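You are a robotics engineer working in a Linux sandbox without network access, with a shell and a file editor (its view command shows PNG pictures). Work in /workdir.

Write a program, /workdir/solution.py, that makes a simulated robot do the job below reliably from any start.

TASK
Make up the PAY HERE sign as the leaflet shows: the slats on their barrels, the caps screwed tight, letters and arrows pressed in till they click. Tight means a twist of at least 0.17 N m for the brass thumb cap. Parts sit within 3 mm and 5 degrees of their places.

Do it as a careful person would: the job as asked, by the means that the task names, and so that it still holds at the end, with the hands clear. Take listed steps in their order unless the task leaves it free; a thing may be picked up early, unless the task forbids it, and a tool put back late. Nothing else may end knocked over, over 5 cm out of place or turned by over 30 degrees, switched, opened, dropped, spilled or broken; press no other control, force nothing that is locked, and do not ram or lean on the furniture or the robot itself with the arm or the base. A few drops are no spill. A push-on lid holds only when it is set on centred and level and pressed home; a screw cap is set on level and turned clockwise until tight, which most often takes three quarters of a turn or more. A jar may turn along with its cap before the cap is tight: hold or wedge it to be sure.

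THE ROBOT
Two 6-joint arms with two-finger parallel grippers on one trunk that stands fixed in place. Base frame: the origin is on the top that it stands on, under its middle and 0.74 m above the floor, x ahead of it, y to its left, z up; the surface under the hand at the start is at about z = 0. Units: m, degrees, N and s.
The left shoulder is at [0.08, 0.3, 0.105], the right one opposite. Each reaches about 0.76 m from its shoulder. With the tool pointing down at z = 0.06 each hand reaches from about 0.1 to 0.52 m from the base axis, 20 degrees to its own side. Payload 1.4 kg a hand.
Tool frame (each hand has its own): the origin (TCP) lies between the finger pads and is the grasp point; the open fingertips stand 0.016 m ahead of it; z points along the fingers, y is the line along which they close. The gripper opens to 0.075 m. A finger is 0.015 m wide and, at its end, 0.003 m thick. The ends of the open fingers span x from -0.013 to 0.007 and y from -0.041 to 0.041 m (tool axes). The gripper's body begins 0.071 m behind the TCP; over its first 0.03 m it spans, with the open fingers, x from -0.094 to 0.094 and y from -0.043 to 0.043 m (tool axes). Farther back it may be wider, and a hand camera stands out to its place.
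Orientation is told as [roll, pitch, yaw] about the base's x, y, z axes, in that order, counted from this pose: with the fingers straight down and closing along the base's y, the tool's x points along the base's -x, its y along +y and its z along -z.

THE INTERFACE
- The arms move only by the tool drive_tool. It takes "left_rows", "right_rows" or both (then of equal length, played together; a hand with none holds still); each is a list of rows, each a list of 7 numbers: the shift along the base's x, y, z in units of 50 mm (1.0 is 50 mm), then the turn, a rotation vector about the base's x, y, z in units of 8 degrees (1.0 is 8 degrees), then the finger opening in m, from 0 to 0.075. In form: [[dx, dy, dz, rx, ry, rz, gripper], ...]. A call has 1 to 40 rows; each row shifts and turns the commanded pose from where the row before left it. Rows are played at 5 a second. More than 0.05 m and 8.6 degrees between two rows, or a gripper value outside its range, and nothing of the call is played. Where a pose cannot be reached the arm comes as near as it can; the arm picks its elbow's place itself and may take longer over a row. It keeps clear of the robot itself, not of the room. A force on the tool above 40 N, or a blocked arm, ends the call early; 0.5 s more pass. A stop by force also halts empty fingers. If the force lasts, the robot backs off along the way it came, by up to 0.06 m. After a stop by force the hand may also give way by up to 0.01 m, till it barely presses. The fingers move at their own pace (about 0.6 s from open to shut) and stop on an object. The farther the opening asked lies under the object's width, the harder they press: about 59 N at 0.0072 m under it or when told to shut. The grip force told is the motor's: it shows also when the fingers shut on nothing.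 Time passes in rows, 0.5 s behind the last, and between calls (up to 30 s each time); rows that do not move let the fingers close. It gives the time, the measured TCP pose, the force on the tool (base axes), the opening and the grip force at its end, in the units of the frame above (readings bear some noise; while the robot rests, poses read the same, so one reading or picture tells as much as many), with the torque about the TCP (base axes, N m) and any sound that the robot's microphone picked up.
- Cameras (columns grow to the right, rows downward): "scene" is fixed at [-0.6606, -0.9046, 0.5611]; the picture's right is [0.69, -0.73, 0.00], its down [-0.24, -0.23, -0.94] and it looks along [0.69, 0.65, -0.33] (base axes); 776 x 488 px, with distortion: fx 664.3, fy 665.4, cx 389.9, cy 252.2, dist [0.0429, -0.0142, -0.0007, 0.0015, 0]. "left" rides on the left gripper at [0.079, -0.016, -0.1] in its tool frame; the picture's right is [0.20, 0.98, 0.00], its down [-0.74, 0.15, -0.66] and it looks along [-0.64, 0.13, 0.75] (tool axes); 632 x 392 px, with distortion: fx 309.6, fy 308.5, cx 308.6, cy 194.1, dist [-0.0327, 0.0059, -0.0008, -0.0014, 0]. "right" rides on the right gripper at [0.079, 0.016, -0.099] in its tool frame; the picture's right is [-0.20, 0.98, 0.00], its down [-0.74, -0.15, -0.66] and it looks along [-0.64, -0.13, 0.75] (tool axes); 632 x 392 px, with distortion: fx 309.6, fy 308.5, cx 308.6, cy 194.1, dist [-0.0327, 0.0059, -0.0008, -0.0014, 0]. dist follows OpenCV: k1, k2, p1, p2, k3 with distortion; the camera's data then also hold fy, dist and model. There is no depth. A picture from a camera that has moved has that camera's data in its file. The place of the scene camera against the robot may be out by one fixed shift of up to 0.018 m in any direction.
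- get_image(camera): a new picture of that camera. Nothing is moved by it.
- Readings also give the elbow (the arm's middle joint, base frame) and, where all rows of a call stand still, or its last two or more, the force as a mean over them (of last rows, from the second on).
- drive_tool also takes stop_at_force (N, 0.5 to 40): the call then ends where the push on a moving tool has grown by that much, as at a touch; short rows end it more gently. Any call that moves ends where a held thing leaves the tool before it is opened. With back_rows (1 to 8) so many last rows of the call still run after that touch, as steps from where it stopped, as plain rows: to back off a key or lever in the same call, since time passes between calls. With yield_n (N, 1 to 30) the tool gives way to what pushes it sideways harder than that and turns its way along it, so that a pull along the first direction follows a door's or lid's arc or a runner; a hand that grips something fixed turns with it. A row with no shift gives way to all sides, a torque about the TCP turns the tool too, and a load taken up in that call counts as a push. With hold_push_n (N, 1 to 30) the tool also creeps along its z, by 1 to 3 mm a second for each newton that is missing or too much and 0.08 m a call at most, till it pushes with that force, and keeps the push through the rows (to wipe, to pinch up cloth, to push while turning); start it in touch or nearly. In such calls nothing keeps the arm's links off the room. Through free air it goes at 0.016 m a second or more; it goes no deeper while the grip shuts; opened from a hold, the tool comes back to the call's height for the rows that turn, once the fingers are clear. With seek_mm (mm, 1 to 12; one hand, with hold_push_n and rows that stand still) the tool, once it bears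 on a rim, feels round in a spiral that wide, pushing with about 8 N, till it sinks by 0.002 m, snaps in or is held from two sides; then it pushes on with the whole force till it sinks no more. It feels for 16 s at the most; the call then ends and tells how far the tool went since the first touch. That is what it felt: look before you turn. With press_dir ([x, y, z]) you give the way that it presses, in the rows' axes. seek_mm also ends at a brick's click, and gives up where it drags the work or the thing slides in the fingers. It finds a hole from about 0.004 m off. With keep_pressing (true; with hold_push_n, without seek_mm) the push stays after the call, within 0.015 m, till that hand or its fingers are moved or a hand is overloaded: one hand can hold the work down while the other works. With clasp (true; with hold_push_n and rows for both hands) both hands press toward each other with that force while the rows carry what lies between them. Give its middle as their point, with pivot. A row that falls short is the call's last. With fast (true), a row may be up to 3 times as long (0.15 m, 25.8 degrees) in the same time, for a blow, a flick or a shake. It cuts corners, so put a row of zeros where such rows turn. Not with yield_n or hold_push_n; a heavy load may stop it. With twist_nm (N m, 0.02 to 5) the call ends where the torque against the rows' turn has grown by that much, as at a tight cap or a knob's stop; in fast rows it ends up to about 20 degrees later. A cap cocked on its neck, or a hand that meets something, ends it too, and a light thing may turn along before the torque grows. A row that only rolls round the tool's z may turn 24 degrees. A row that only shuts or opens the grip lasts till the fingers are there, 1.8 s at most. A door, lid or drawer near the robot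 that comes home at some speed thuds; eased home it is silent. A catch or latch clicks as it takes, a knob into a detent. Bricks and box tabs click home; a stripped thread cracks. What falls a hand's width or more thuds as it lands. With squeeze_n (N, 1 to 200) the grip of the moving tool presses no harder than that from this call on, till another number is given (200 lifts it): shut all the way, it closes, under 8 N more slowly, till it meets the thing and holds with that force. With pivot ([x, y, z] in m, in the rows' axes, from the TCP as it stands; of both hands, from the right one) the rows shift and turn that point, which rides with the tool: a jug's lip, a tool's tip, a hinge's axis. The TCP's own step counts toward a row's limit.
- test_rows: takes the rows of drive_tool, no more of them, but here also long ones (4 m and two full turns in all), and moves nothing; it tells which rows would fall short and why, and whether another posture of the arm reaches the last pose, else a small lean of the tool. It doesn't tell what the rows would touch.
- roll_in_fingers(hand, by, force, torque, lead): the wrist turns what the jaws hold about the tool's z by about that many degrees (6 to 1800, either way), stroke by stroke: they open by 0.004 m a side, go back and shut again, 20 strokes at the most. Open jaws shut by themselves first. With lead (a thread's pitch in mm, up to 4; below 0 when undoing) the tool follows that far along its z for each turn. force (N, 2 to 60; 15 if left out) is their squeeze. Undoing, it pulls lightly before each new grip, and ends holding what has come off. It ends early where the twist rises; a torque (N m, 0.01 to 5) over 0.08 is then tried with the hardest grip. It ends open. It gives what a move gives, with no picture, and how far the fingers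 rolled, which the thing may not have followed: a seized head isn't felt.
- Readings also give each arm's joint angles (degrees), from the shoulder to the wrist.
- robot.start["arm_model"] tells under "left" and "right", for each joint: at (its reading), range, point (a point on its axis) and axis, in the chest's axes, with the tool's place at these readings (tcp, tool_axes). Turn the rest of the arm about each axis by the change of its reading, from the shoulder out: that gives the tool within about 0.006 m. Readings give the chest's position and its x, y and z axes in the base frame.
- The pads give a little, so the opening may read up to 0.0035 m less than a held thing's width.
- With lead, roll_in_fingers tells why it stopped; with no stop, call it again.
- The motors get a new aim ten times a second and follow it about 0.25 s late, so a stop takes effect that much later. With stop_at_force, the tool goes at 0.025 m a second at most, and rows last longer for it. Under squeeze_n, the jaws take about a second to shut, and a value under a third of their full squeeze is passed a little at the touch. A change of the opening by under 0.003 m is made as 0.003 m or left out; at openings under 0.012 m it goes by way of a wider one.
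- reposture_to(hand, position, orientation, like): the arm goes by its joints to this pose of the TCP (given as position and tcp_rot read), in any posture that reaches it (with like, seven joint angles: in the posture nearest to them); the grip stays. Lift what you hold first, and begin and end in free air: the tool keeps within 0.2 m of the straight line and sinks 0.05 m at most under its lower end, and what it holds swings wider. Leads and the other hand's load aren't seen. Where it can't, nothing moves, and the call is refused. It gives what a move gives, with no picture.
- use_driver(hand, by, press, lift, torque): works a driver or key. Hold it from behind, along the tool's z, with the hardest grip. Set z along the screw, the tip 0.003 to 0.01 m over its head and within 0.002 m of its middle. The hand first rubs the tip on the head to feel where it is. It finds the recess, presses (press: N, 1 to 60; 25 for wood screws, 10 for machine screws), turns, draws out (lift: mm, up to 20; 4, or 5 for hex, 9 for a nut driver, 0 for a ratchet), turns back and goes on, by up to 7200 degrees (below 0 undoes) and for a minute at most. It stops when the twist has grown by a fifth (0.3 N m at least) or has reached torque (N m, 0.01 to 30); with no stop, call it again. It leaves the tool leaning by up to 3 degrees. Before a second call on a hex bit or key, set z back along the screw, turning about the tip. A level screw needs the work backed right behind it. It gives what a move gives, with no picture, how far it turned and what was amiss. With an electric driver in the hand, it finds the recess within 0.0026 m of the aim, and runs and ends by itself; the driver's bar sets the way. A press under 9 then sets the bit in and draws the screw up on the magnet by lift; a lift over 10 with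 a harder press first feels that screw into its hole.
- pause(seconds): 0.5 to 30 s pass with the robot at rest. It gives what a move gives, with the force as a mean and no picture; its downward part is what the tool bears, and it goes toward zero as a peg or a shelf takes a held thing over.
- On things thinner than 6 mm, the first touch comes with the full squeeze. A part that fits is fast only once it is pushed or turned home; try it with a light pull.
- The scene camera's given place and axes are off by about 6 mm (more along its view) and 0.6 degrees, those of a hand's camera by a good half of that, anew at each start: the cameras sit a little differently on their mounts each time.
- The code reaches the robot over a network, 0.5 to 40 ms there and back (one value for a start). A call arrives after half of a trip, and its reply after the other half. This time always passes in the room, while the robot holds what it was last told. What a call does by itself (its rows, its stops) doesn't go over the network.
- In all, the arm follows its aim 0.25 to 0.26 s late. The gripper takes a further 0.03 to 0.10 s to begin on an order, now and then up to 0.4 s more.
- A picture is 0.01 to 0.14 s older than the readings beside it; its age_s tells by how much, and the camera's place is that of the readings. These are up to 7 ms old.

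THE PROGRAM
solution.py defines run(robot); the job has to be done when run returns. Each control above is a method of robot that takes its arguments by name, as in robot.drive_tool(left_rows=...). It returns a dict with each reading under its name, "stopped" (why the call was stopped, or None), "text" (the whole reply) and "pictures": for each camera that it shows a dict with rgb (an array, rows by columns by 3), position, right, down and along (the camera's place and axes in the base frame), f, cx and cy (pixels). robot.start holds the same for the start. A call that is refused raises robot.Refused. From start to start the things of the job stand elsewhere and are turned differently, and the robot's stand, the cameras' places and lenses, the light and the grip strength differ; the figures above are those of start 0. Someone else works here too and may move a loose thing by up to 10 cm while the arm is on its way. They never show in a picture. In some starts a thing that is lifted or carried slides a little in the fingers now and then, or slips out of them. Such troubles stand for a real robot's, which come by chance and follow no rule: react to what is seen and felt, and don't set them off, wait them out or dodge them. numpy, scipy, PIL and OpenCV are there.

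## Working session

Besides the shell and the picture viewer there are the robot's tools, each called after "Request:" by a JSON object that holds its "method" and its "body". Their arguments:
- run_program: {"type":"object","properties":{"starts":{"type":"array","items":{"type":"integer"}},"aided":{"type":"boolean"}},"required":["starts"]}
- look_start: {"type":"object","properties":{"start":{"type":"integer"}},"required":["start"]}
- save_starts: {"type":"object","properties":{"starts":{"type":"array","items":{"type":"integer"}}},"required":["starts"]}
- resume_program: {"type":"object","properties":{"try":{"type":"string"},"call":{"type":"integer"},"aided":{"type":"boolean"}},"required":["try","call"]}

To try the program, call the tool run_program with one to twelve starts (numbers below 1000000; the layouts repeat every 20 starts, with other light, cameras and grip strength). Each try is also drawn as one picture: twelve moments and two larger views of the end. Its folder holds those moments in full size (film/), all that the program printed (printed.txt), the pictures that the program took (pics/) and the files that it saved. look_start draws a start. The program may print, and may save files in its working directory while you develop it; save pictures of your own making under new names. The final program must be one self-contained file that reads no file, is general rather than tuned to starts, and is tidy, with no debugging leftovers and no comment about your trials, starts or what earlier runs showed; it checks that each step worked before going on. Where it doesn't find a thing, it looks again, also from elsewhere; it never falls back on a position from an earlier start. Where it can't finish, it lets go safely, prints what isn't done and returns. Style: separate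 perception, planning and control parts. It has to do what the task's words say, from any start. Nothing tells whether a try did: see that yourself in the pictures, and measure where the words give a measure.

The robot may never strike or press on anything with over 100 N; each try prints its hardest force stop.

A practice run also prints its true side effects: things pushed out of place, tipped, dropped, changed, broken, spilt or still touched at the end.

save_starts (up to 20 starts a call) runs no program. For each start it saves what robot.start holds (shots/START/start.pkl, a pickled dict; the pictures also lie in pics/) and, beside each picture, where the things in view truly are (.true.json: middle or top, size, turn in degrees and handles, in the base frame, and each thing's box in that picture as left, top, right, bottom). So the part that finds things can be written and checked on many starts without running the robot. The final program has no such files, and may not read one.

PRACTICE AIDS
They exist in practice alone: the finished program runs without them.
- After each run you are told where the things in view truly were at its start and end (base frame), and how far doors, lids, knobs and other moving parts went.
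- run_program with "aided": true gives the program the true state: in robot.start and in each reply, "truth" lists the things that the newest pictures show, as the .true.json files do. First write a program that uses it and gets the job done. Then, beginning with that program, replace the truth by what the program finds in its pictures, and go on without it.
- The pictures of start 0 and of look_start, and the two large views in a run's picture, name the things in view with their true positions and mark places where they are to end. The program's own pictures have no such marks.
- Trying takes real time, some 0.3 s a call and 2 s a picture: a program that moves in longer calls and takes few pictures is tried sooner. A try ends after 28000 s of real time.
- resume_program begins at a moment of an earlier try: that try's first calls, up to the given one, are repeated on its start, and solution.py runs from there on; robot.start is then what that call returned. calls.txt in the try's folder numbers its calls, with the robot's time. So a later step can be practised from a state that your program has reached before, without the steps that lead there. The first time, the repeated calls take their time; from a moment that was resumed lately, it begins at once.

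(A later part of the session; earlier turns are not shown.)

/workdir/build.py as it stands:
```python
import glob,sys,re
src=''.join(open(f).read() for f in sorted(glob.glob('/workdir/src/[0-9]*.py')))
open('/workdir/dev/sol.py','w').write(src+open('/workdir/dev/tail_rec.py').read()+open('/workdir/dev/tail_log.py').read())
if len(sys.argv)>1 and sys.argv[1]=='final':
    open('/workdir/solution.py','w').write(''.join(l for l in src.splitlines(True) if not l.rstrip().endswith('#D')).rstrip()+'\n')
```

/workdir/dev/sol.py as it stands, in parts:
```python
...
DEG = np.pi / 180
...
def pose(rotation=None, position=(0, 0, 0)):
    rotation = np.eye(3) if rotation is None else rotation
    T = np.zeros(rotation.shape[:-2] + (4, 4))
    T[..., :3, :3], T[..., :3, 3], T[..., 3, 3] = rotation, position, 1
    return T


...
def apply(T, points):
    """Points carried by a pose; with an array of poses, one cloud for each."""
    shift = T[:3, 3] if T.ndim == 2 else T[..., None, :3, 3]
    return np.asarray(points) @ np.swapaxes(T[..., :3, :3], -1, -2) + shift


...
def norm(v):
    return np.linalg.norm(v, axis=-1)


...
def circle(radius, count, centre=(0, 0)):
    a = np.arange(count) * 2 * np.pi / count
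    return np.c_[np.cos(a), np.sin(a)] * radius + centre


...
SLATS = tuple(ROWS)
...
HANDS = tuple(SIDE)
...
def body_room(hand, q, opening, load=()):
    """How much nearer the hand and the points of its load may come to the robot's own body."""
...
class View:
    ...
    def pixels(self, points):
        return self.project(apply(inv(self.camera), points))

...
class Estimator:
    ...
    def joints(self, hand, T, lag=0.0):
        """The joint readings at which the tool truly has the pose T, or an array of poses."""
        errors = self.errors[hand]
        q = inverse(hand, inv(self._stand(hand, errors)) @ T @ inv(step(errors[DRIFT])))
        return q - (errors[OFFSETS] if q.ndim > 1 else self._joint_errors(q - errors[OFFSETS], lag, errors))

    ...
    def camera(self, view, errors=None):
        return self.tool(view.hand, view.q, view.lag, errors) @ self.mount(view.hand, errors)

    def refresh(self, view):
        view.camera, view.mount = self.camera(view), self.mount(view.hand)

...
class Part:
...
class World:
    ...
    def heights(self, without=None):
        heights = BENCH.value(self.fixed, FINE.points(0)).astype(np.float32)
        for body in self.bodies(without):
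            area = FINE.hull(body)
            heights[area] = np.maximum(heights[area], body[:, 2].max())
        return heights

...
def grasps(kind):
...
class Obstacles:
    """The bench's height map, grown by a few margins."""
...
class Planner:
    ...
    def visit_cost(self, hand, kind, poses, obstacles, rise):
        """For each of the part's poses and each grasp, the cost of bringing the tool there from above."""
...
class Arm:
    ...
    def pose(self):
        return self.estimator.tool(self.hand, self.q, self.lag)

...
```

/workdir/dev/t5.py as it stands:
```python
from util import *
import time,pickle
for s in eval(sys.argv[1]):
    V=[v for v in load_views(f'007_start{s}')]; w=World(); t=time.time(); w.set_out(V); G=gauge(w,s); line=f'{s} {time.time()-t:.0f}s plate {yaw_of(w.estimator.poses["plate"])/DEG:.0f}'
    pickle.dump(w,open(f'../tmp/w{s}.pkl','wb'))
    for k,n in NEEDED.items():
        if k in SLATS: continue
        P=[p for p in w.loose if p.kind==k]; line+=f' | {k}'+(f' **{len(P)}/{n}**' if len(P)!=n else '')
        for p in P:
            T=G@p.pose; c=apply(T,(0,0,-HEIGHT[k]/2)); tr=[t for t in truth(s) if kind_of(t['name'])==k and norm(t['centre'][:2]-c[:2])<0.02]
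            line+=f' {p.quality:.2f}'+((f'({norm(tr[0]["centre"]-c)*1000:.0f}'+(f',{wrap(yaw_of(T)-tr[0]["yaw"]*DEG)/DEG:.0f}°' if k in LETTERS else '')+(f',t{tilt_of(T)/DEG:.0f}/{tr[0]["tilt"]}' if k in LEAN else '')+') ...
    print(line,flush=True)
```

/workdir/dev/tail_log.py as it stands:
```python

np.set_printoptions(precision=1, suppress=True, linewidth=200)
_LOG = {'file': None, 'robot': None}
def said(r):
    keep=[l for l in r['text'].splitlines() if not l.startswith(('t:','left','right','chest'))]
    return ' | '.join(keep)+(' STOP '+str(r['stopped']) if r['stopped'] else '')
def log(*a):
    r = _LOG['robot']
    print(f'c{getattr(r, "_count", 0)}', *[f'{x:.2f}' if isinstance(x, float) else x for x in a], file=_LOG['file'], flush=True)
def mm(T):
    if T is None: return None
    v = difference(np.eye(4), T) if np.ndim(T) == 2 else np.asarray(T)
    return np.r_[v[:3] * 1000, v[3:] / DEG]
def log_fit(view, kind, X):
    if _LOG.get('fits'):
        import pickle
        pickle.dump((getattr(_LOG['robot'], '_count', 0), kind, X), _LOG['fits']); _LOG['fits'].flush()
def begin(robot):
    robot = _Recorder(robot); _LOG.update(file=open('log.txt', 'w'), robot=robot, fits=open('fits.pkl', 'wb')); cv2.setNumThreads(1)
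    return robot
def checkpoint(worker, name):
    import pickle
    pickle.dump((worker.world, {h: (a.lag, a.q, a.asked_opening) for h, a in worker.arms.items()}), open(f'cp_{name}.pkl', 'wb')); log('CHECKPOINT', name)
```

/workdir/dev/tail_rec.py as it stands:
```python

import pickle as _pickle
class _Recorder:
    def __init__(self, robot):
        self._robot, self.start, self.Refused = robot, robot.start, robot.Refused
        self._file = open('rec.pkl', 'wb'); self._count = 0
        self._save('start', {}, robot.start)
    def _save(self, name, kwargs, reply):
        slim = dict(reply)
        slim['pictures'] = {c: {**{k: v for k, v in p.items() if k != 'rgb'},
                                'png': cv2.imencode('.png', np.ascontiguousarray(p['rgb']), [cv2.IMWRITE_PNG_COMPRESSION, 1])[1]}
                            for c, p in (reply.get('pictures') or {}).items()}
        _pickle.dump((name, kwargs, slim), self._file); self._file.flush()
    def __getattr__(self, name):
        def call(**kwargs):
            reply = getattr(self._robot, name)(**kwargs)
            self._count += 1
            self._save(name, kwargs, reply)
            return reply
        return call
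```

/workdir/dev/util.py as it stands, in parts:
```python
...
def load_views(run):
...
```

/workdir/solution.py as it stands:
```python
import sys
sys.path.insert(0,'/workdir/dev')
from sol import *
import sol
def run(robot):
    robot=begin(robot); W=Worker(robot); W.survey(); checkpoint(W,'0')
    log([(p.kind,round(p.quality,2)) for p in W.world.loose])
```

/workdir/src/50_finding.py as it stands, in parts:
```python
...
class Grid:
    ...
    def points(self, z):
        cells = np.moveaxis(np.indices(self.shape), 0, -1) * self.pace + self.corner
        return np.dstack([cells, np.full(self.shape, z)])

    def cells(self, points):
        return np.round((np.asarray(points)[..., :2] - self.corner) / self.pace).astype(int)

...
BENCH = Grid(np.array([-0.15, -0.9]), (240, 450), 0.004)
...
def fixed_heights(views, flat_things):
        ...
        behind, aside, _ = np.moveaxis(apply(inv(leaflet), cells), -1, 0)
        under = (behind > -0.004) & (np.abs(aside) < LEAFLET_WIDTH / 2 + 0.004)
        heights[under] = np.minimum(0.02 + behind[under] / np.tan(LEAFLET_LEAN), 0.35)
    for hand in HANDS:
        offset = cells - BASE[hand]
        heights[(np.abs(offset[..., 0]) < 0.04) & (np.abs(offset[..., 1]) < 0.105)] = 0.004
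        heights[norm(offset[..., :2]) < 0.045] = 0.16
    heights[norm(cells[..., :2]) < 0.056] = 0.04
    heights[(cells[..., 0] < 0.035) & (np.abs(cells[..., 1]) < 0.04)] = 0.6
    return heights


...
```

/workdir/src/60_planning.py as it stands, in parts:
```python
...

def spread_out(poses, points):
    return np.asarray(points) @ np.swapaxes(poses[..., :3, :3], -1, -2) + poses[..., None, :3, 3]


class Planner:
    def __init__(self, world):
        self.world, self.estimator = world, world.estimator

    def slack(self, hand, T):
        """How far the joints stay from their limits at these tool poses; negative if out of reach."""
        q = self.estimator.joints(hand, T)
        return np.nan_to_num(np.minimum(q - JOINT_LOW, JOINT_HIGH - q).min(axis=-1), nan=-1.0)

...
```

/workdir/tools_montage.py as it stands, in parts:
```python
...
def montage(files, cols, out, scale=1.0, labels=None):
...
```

```bash
cd /workdir; sed -i 's/^def spread_out(poses, points):/XXXX/; s/spread_out(/apply(/g' src/60_planning.py; python3 - <<'E'
p='src/60_planning.py'; s=open(p).read()
a=s.index('XXXX'); b=s.index('class Planner')
s=s[:a]+s[b:]
open(p,'w').write(s)
E
python3 build.py; cd dev; sed -i "s/load_views(f'007_start{s}')/load_views(f'{\"007\" if s<10 else \"011\"}_start{s}')/" t5.py; (python3 t5.py "range(10,15)" > ../tmp/o1 & python3 t5.py "range(15,20)" > ../tmp/o2; wait); cat ../tmp/o1 ../tmp/o2
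```

```text
c0   track plate (1.0, 0.14, 28) sur 5
c0   track plate (1.0, 0.26, 47) sur 1
c0   track plate (0.97, 0.56, 108) sur 9
c0   track plate (1.0, 0.23, 36) sur 26
c0   track plate (0.85, 0.52, 61) sur 10
c0   track plate (1.0, 0.58, 117) sur 19
c0   track plate (1.0, 0.2, 40) sur 8
c0   track plate (1.0, 0.33, 59) sur 12
c0   track plate (1.0, 0.57, 114) sur 4
c0   track plate (1.0, 0.66, 132) sur 6
c0   track plate (1.0, 0.35, 55) sur 6
c0   track plate (1.0, 0.65, 103) sur 3
c0   track plate (0.97, 0.82, 159) sur 6
c0   track plate (1.0, 0.4, 72) sur 3
10 28s plate -89 | barrel 0.98(1) 0.91(1) 0.92(0) 0.86(1) | cap 0.83(1) 0.98(1) 0.95(1) 0.82(1) | arrow 0.97(1,-0°) 0.95(1,-1°) | P 0.98(1,1°) | A 1.00(1,-1°,t1/0) | Y 1.00(1,-1°,t17/16) | H 1.00(1,180°) | E 0.96(?) 0.96(?) | R 0.97(?)
c0   track plate (1.0, 0.42, 84) sur 2
c0   track plate (1.0, 0.55, 99) sur 11
c0   track plate (1.0, 0.5, 100) sur 1
c0   track plate (1.0, 0.45, 89) sur 24
c0   track plate (0.97, 0.77, 118) sur 9
c0   track plate (1.0, 0.79, 158) sur 3
c0   track plate (1.0, 0.62, 124) sur 3
c0   track plate (0.96, 0.4, 68) sur 25
c0   track plate (0.9, 0.25, 36) sur 14
c0   track plate (0.81, 0.5, 65) sur 4
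c0   track plate (1.0, 0.44, 79) sur 1
11 30s plate -90 | barrel 0.96(2) 0.94(1) 0.97(1) 0.93(1) | cap 0.97(0) 0.98(1) 0.93(2) 0.96(3) | arrow 0.76(1,-1°) 0.90(1,-1°) | P 0.98(1,0°) | A 1.00(2,1°,t15/15) | Y 0.99(1,-1°,t15/16) | H 1.00(2,0°) | E 0.96(?) 0.95(?) | R 0.98(?)
c0   track plate (1.0, 0.51, 91) sur 3
c0   track plate (0.95, 0.76, 115) sur 15
c0   track plate (1.0, 0.47, 75) sur 2
c0   track plate (1.0, 0.42, 84) sur 12
c0   track plate (1.0, 0.57, 91) sur 6
c0   track plate (1.0, 0.63, 126) sur 5
c0   track plate (1.0, 0.4, 80) sur 5
c0   track plate (1.0, 0.36, 57) sur 9
c0   track plate (1.0, 0.24, 43) sur 7
c0   track plate (1.0, 0.52, 72) sur 24
c0   track plate (0.88, 0.84, 118) sur 3
c0   track plate (1.0, 0.4, 72) sur 6
12 21s plate -90 | barrel 0.98(1) 0.98(1) 0.94(2) 0.95(2) | cap 0.97(0) 0.87(0) 0.98(2) 0.99(2) | arrow 0.95(1,-0°) 0.75(1,-1°) | P 0.98(1,-1°) | A 1.00(1,1°,t15/15) | Y 0.98(1,-1°,t16/16) | H 0.99(1,-1°) | E 0.97(?) 0.97(?) | R 0.99(?)
c0   track plate (1.0, 0.19, 38) sur 5
c0   track plate (1.0, 0.3, 54) sur 3
c0   track plate (1.0, 0.54, 108) sur 8
c0   track plate (1.0, 0.33, 52) sur 9
c0   track plate (0.75, 0.61, 63) sur 9
c0   track plate (0.96, 0.71, 137) sur 8
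c0   track plate (1.0, 0.22, 44) sur 3
c0   track plate (1.0, 0.34, 60) sur 8
c0   track plate (0.98, 0.56, 111) sur 4
c0   track plate (1.0, 0.66, 132) sur 15
c0   track plate (1.0, 0.34, 54) sur 26
c0   track plate (1.0, 0.57, 90) sur 2
c0   track plate (0.94, 0.81, 152) sur 2
c0   track plate (1.0, 0.27, 54) sur 25
13 23s plate -90 | barrel 0.98(0) 0.99(1) 0.88(2) 0.91(1) | cap 0.97(?) 0.97(1) 0.95(1) 0.95(1) | arrow 0.97(4,-0°) 0.97(1,0°) | P 0.98(2,0°) | A 1.00(2,1°,t15/15) | Y 1.00(1,-0°,t16/16) | H 1.00(4,-0°) | E 0.98(?) 0.97(2,-0°) | R 0.97(?)
c0   track plate (1.0, 0.32, 64) sur 3
c0   track plate (1.0, 0.52, 93) sur 9
c0   track plate (1.0, 0.5, 100) sur 2
c0   track plate (1.0, 0.48, 96) sur 16
c0   track plate (0.83, 0.49, 65) sur 9
c0   track plate (0.97, 0.72, 141) sur 3
c0   track plate (1.0, 0.68, 135) sur 7
c0   track plate (0.97, 0.4, 70) sur 21
c0   track plate (0.87, 0.3, 41) sur 24
c0   track plate (0.79, 0.82, 103) sur 6
c0   track plate (1.0, 0.45, 81) sur 3
14 25s plate -90 | barrel 0.92(0) 0.98(1) 0.98(0) 0.95(1) | cap 0.95(0) 0.98(1) 0.98(0) 0.98(1) | arrow 0.95(2,-0°) 0.98(2,0°) | P 0.99(2,-0°) | A 0.99(2,0°,t2/0) | Y 1.00(1,-1°,t17/16) | H 0.99(2,180°) | E 0.97(?) 0.96(?) | R 0.98(?)
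c0   track plate (1.0, 0.59, 105) sur 4
c0   track plate (0.94, 0.75, 113) sur 9
c0   track plate (1.0, 0.48, 76) sur 4
c0   track plate (1.0, 0.41, 83) sur 7
c0   track plate (1.0, 0.62, 99) sur 9
c0   track plate (1.0, 0.58, 117) sur 6
c0   track plate (1.0, 0.49, 99) sur 2
c0   track plate (1.0, 0.31, 61) sur 9
c0   track plate (1.0, 0.22, 39) sur 5
c0   track plate (1.0, 0.41, 56) sur 20
c0   track plate (0.92, 0.84, 123) sur 2
c0   track plate (1.0, 0.37, 66) sur 8
15 28s plate -90 | barrel 0.97(1) 0.98(2) 0.96(2) 0.98(1) | cap 0.95(1) 0.97(3) 0.98(2) 0.96(1) | arrow 0.94(3,-0°) 0.80(2,-0°) | P 0.99(2,0°) | A 1.00(4,1°,t15/15) | Y 1.00(2,0°,t1/0) | H 0.99(3,1°) | E 0.96(?) 0.96(?) | R 0.99(?)
c0   track plate (1.0, 0.15, 31) sur 7
c0   track plate (1.0, 0.31, 55) sur 2
c0   track plate (1.0, 0.54, 108) sur 5
c0   track plate (1.0, 0.37, 59) sur 7
c0   track plate (0.8, 0.67, 74) sur 9
c0   track plate (0.9, 0.73, 133) sur 9
c0   track plate (1.0, 0.28, 51) sur 5
c0   track plate (0.98, 0.51, 100) sur 2
c0   track plate (1.0, 0.64, 128) sur 11
c0   track plate (1.0, 0.32, 51) sur 9
c0   track plate (0.99, 0.64, 100) sur 2
c0   track plate (0.93, 0.82, 153) sur 3
c0   track plate (1.0, 0.36, 65) sur 2
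16 27s plate -90 | barrel 0.98(1) 0.98(0) 0.96(2) 0.89(1) | cap 0.98(1) 0.83(2) 0.75(1) 0.93(2) | arrow 0.96(1,-0°) 0.94(1,1°) | P 0.98(2,1°) | A 1.00(1,1°,t16/15) | Y 0.98(0,-0°,t16/16) | H 1.00(2,1°) | E 0.99(?) 0.97(?) | R 0.99(?)
c0   track plate (1.0, 0.4, 80) sur 6
c0   track plate (1.0, 0.54, 96) sur 13
c0   track plate (1.0, 0.47, 95) sur 4
c0   track plate (0.99, 0.43, 86) sur 24
c0   track plate (0.89, 0.72, 102) sur 12
c0   track plate (1.0, 0.82, 164) sur 0
c0   track plate (1.0, 0.61, 123) sur 6
c0   track plate (1.0, 0.14, 27) sur 1
c0   track plate (1.0, 0.48, 86) sur 22
c0   track plate (1.0, 0.3, 42) sur 13
c0   track plate (0.65, 0.39, 40) sur 8
c0   track plate (0.78, 0.4, 49) sur 98
c0   track plate (0.66, 0.35, 41) sur 15
17 23s plate -89 | barrel 0.98(4) 0.96(4) 0.94(1) 0.98(4) | cap 0.97(2) 0.97(2) 0.98(2) 0.93(4) | arrow **1/2** 0.99(1,-0°) | P 0.98(2,0°) | A 0.99(3,0°,t15/15) | Y 1.00(?) | H 0.99(2,0°) | E 0.98(2,-1°) 0.95(?) | R 0.97(?)
c0   track plate (1.0, 0.28, 56) sur 3
c0   track plate (1.0, 0.49, 88) sur 9
c0   track plate (1.0, 0.48, 96) sur 6
c0   track plate (1.0, 0.47, 94) sur 10
c0   track plate (0.79, 0.65, 82) sur 6
c0   track plate (1.0, 0.76, 151) sur 2
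c0   track plate (1.0, 0.67, 133) sur 4
c0   track plate (1.0, 0.13, 26) sur 1
c0   track plate (1.0, 0.49, 88) sur 16
c0   track plate (0.91, 0.29, 42) sur 22
c0   track plate (0.74, 0.49, 58) sur 3
c0   track plate (1.0, 0.36, 65) sur 5
18 26s plate -90 | barrel 0.96(2) 0.98(1) 0.96(2) 0.97(2) | cap 0.98(2) 0.98(1) 0.98(?) 0.94(2) | arrow 0.97(0,1°) 0.91(3,-2°) | P 0.99(2,-0°) | A 0.97(2,0°,t15/15) | Y 1.00(3,-1°,t17/16) | H 1.00(2,-180°) | E 0.97(2,-0°) 0.96(?) | R 0.99(?)
c0   track plate (0.7, 0.3, 37) sur 3
c0   track plate (1.0, 0.28, 51) sur 5
c0   track plate (1.0, 0.55, 110) sur 9
c0   track plate (1.0, 0.34, 54) sur 13
c0   track plate (0.86, 0.66, 78) sur 7
c0   track plate (1.0, 0.77, 153) sur 7
c0   track plate (1.0, 0.21, 42) sur 2
c0   track plate (1.0, 0.31, 56) sur 5
c0   track plate (1.0, 0.56, 112) sur 2
c0   track plate (1.0, 0.49, 99) sur 14
c0   track plate (1.0, 0.35, 55) sur 14
c0   track plate (1.0, 0.57, 90) sur 2
c0   track plate (0.98, 0.78, 153) sur 4
c0   track plate (1.0, 0.28, 55) sur 23
19 26s plate -90 | barrel 0.94(1) 0.88(1) 0.96(1) 0.90(1) | cap 0.95(1) 0.84(1) 0.89(2) 0.83(1) | arrow 0.94(5,0°) 0.96(1,0°) | P 0.98(5,0°) | A 1.00(4,1°,t14/15) | Y 1.00(3,-1°,t18/16) | H 1.00(4,-180°) | E 0.96(?) 0.97(?) | R 0.99(?)
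```

```bash
cd /workdir; python3 - <<'E'
p='src/50_finding.py'; s=open(p).read()
s=s.replace("    heights[(cells[..., 0] < 0.035) & (np.abs(cells[..., 1]) < 0.04)] = 0.6\n","    heights[(cells[..., 0] < 0) & (np.abs(cells[..., 1]) < 0.03)] = 0.06\n")
open(p,'w').write(s)
E
python3 build.py; cd dev; cat > t18.py <<'E'
from util import *
import pickle,time
def load(s):
    w=pickle.load(open(f'../tmp/w{s}.pkl','rb')); w.fixed[w.fixed>0.5]=0; c=BENCH.points(0); w.fixed[norm(c[...,:2])<0.056]=0.04; return w
if __name__=='__main__':
  for s in eval(sys.argv[1]):
    w=load(s); P=Planner(w); line=f'{s}:'
    for part in w.loose+[Part(k,w.estimator.poses[k]) for k in SLATS]:
        ob=Obstacles(w.heights(without=part)); G=grasps(part.kind); best=(np.inf,)
        for h in HANDS:
            c=P.visit_cost(h,part.kind,part.pose[None],ob,0.022)[0]+[g.cost for g in G]
            for k in np.nonzero(np.isfinite(c))[0]:
                r=body_room(h,w.estimator.joints(h,part.pose@G[k].offset),G[k].opening)
                t=c[k]+(np.inf if r<-0.004 else 6*np.exp(-r/0.005))
                if t<best[0]: best=(t,h[0],round(G[k].tilt/DEG),round(r*1000),round(c[k]-G[k].cost))
        if best[0]>8: line+=f' {part.kind}({part.pose[0,3]:.2f},{part.pose[1,3]:.2f}) {best[0]:.0f} {best[1:]};'
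    print(line,flush=True)
E
python3 t18.py "range(20)"
```

```text
0: cap(0.64,-0.29) 66 ('r', 30, 121, 60);
1: P(0.53,0.66) 8 ('l', 38, 121, 0);
2: arrow(0.13,0.38) inf ();
3: cap(0.14,-0.27) 8 ('r', -12, 2, 3);
4: arrow(0.54,0.45) 29 ('l', 38, 121, 20);
5:
6: cap(0.63,-0.30) 65 ('r', -24, 121, 61);
7:
8: arrow(0.15,0.36) inf (); A(0.55,0.29) inf (); E(0.63,0.24) 66 ('l', 30, 121, 60);
9:
10:
11:
12: A(0.35,0.76) 8 ('l', 38, 121, 0);
13: arrow(0.17,0.30) inf ();
14:
15: A(0.59,0.48) inf ();
16:
17: Y(0.61,0.43) 60 ('l', 20, 121, 56);
18: A(0.60,0.42) inf ();
19: cap(0.62,-0.29) 62 ('r', -12, 121, 60);
```

```bash
cd /workdir/dev; cat > t19.py <<'E'
from t18 import *
cases=[(0,.64,-.29),(19,.62,-.29),(4,.54,.45),(8,.6,.26),(15,.59,.48),(17,.61,.43)]
ims=[];lab=[]
for s,x,y in cases:
    w=load(s); V=load_views(f'{"007" if s<10 else "011"}_start{s}')
    for v in V: w.estimator.refresh(v)
    p=np.array([x,y,0.01]); v=min(V,key=lambda v:norm((v.pixels(p)-v.centre)*(1,1.6))+(1000 if apply(inv(v.camera),p)[2]<0.05 else 0)+norm(v.camera[:3,3]-p)*600)
    im=cv2.resize(v.rgb[...,::-1],None,fx=3,fy=3,interpolation=cv2.INTER_CUBIC); u=(v.pixels(p)*3).astype(int)
    cv2.circle(im,tuple(u),25,(255,0,255),1); im=cv2.copyMakeBorder(im,200,200,200,200,0); ims.append(im[u[1]:u[1]+400,u[0]:u[0]+400][::-1,::-1].copy()); lab.append(f'{s}')
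    H=w.heights(); c=FINE.cells(p); H=np.pad(H,100)[c[0]:c[0]+200,c[1]:c[1]+200][::-1,::-1]
    ims.append(cv2.resize(cv2.applyColorMap(np.clip(np.sqrt(H/0.3)*255,0,255).astype(np.uint8),cv2.COLORMAP_VIRIDIS),(400,400),interpolation=0)); lab.append('40cm')
montage(ims,4,'/workdir/tmp/a.png',labels=lab,scale=1)
E
python3 t19.py
```

```text
(no output)
```

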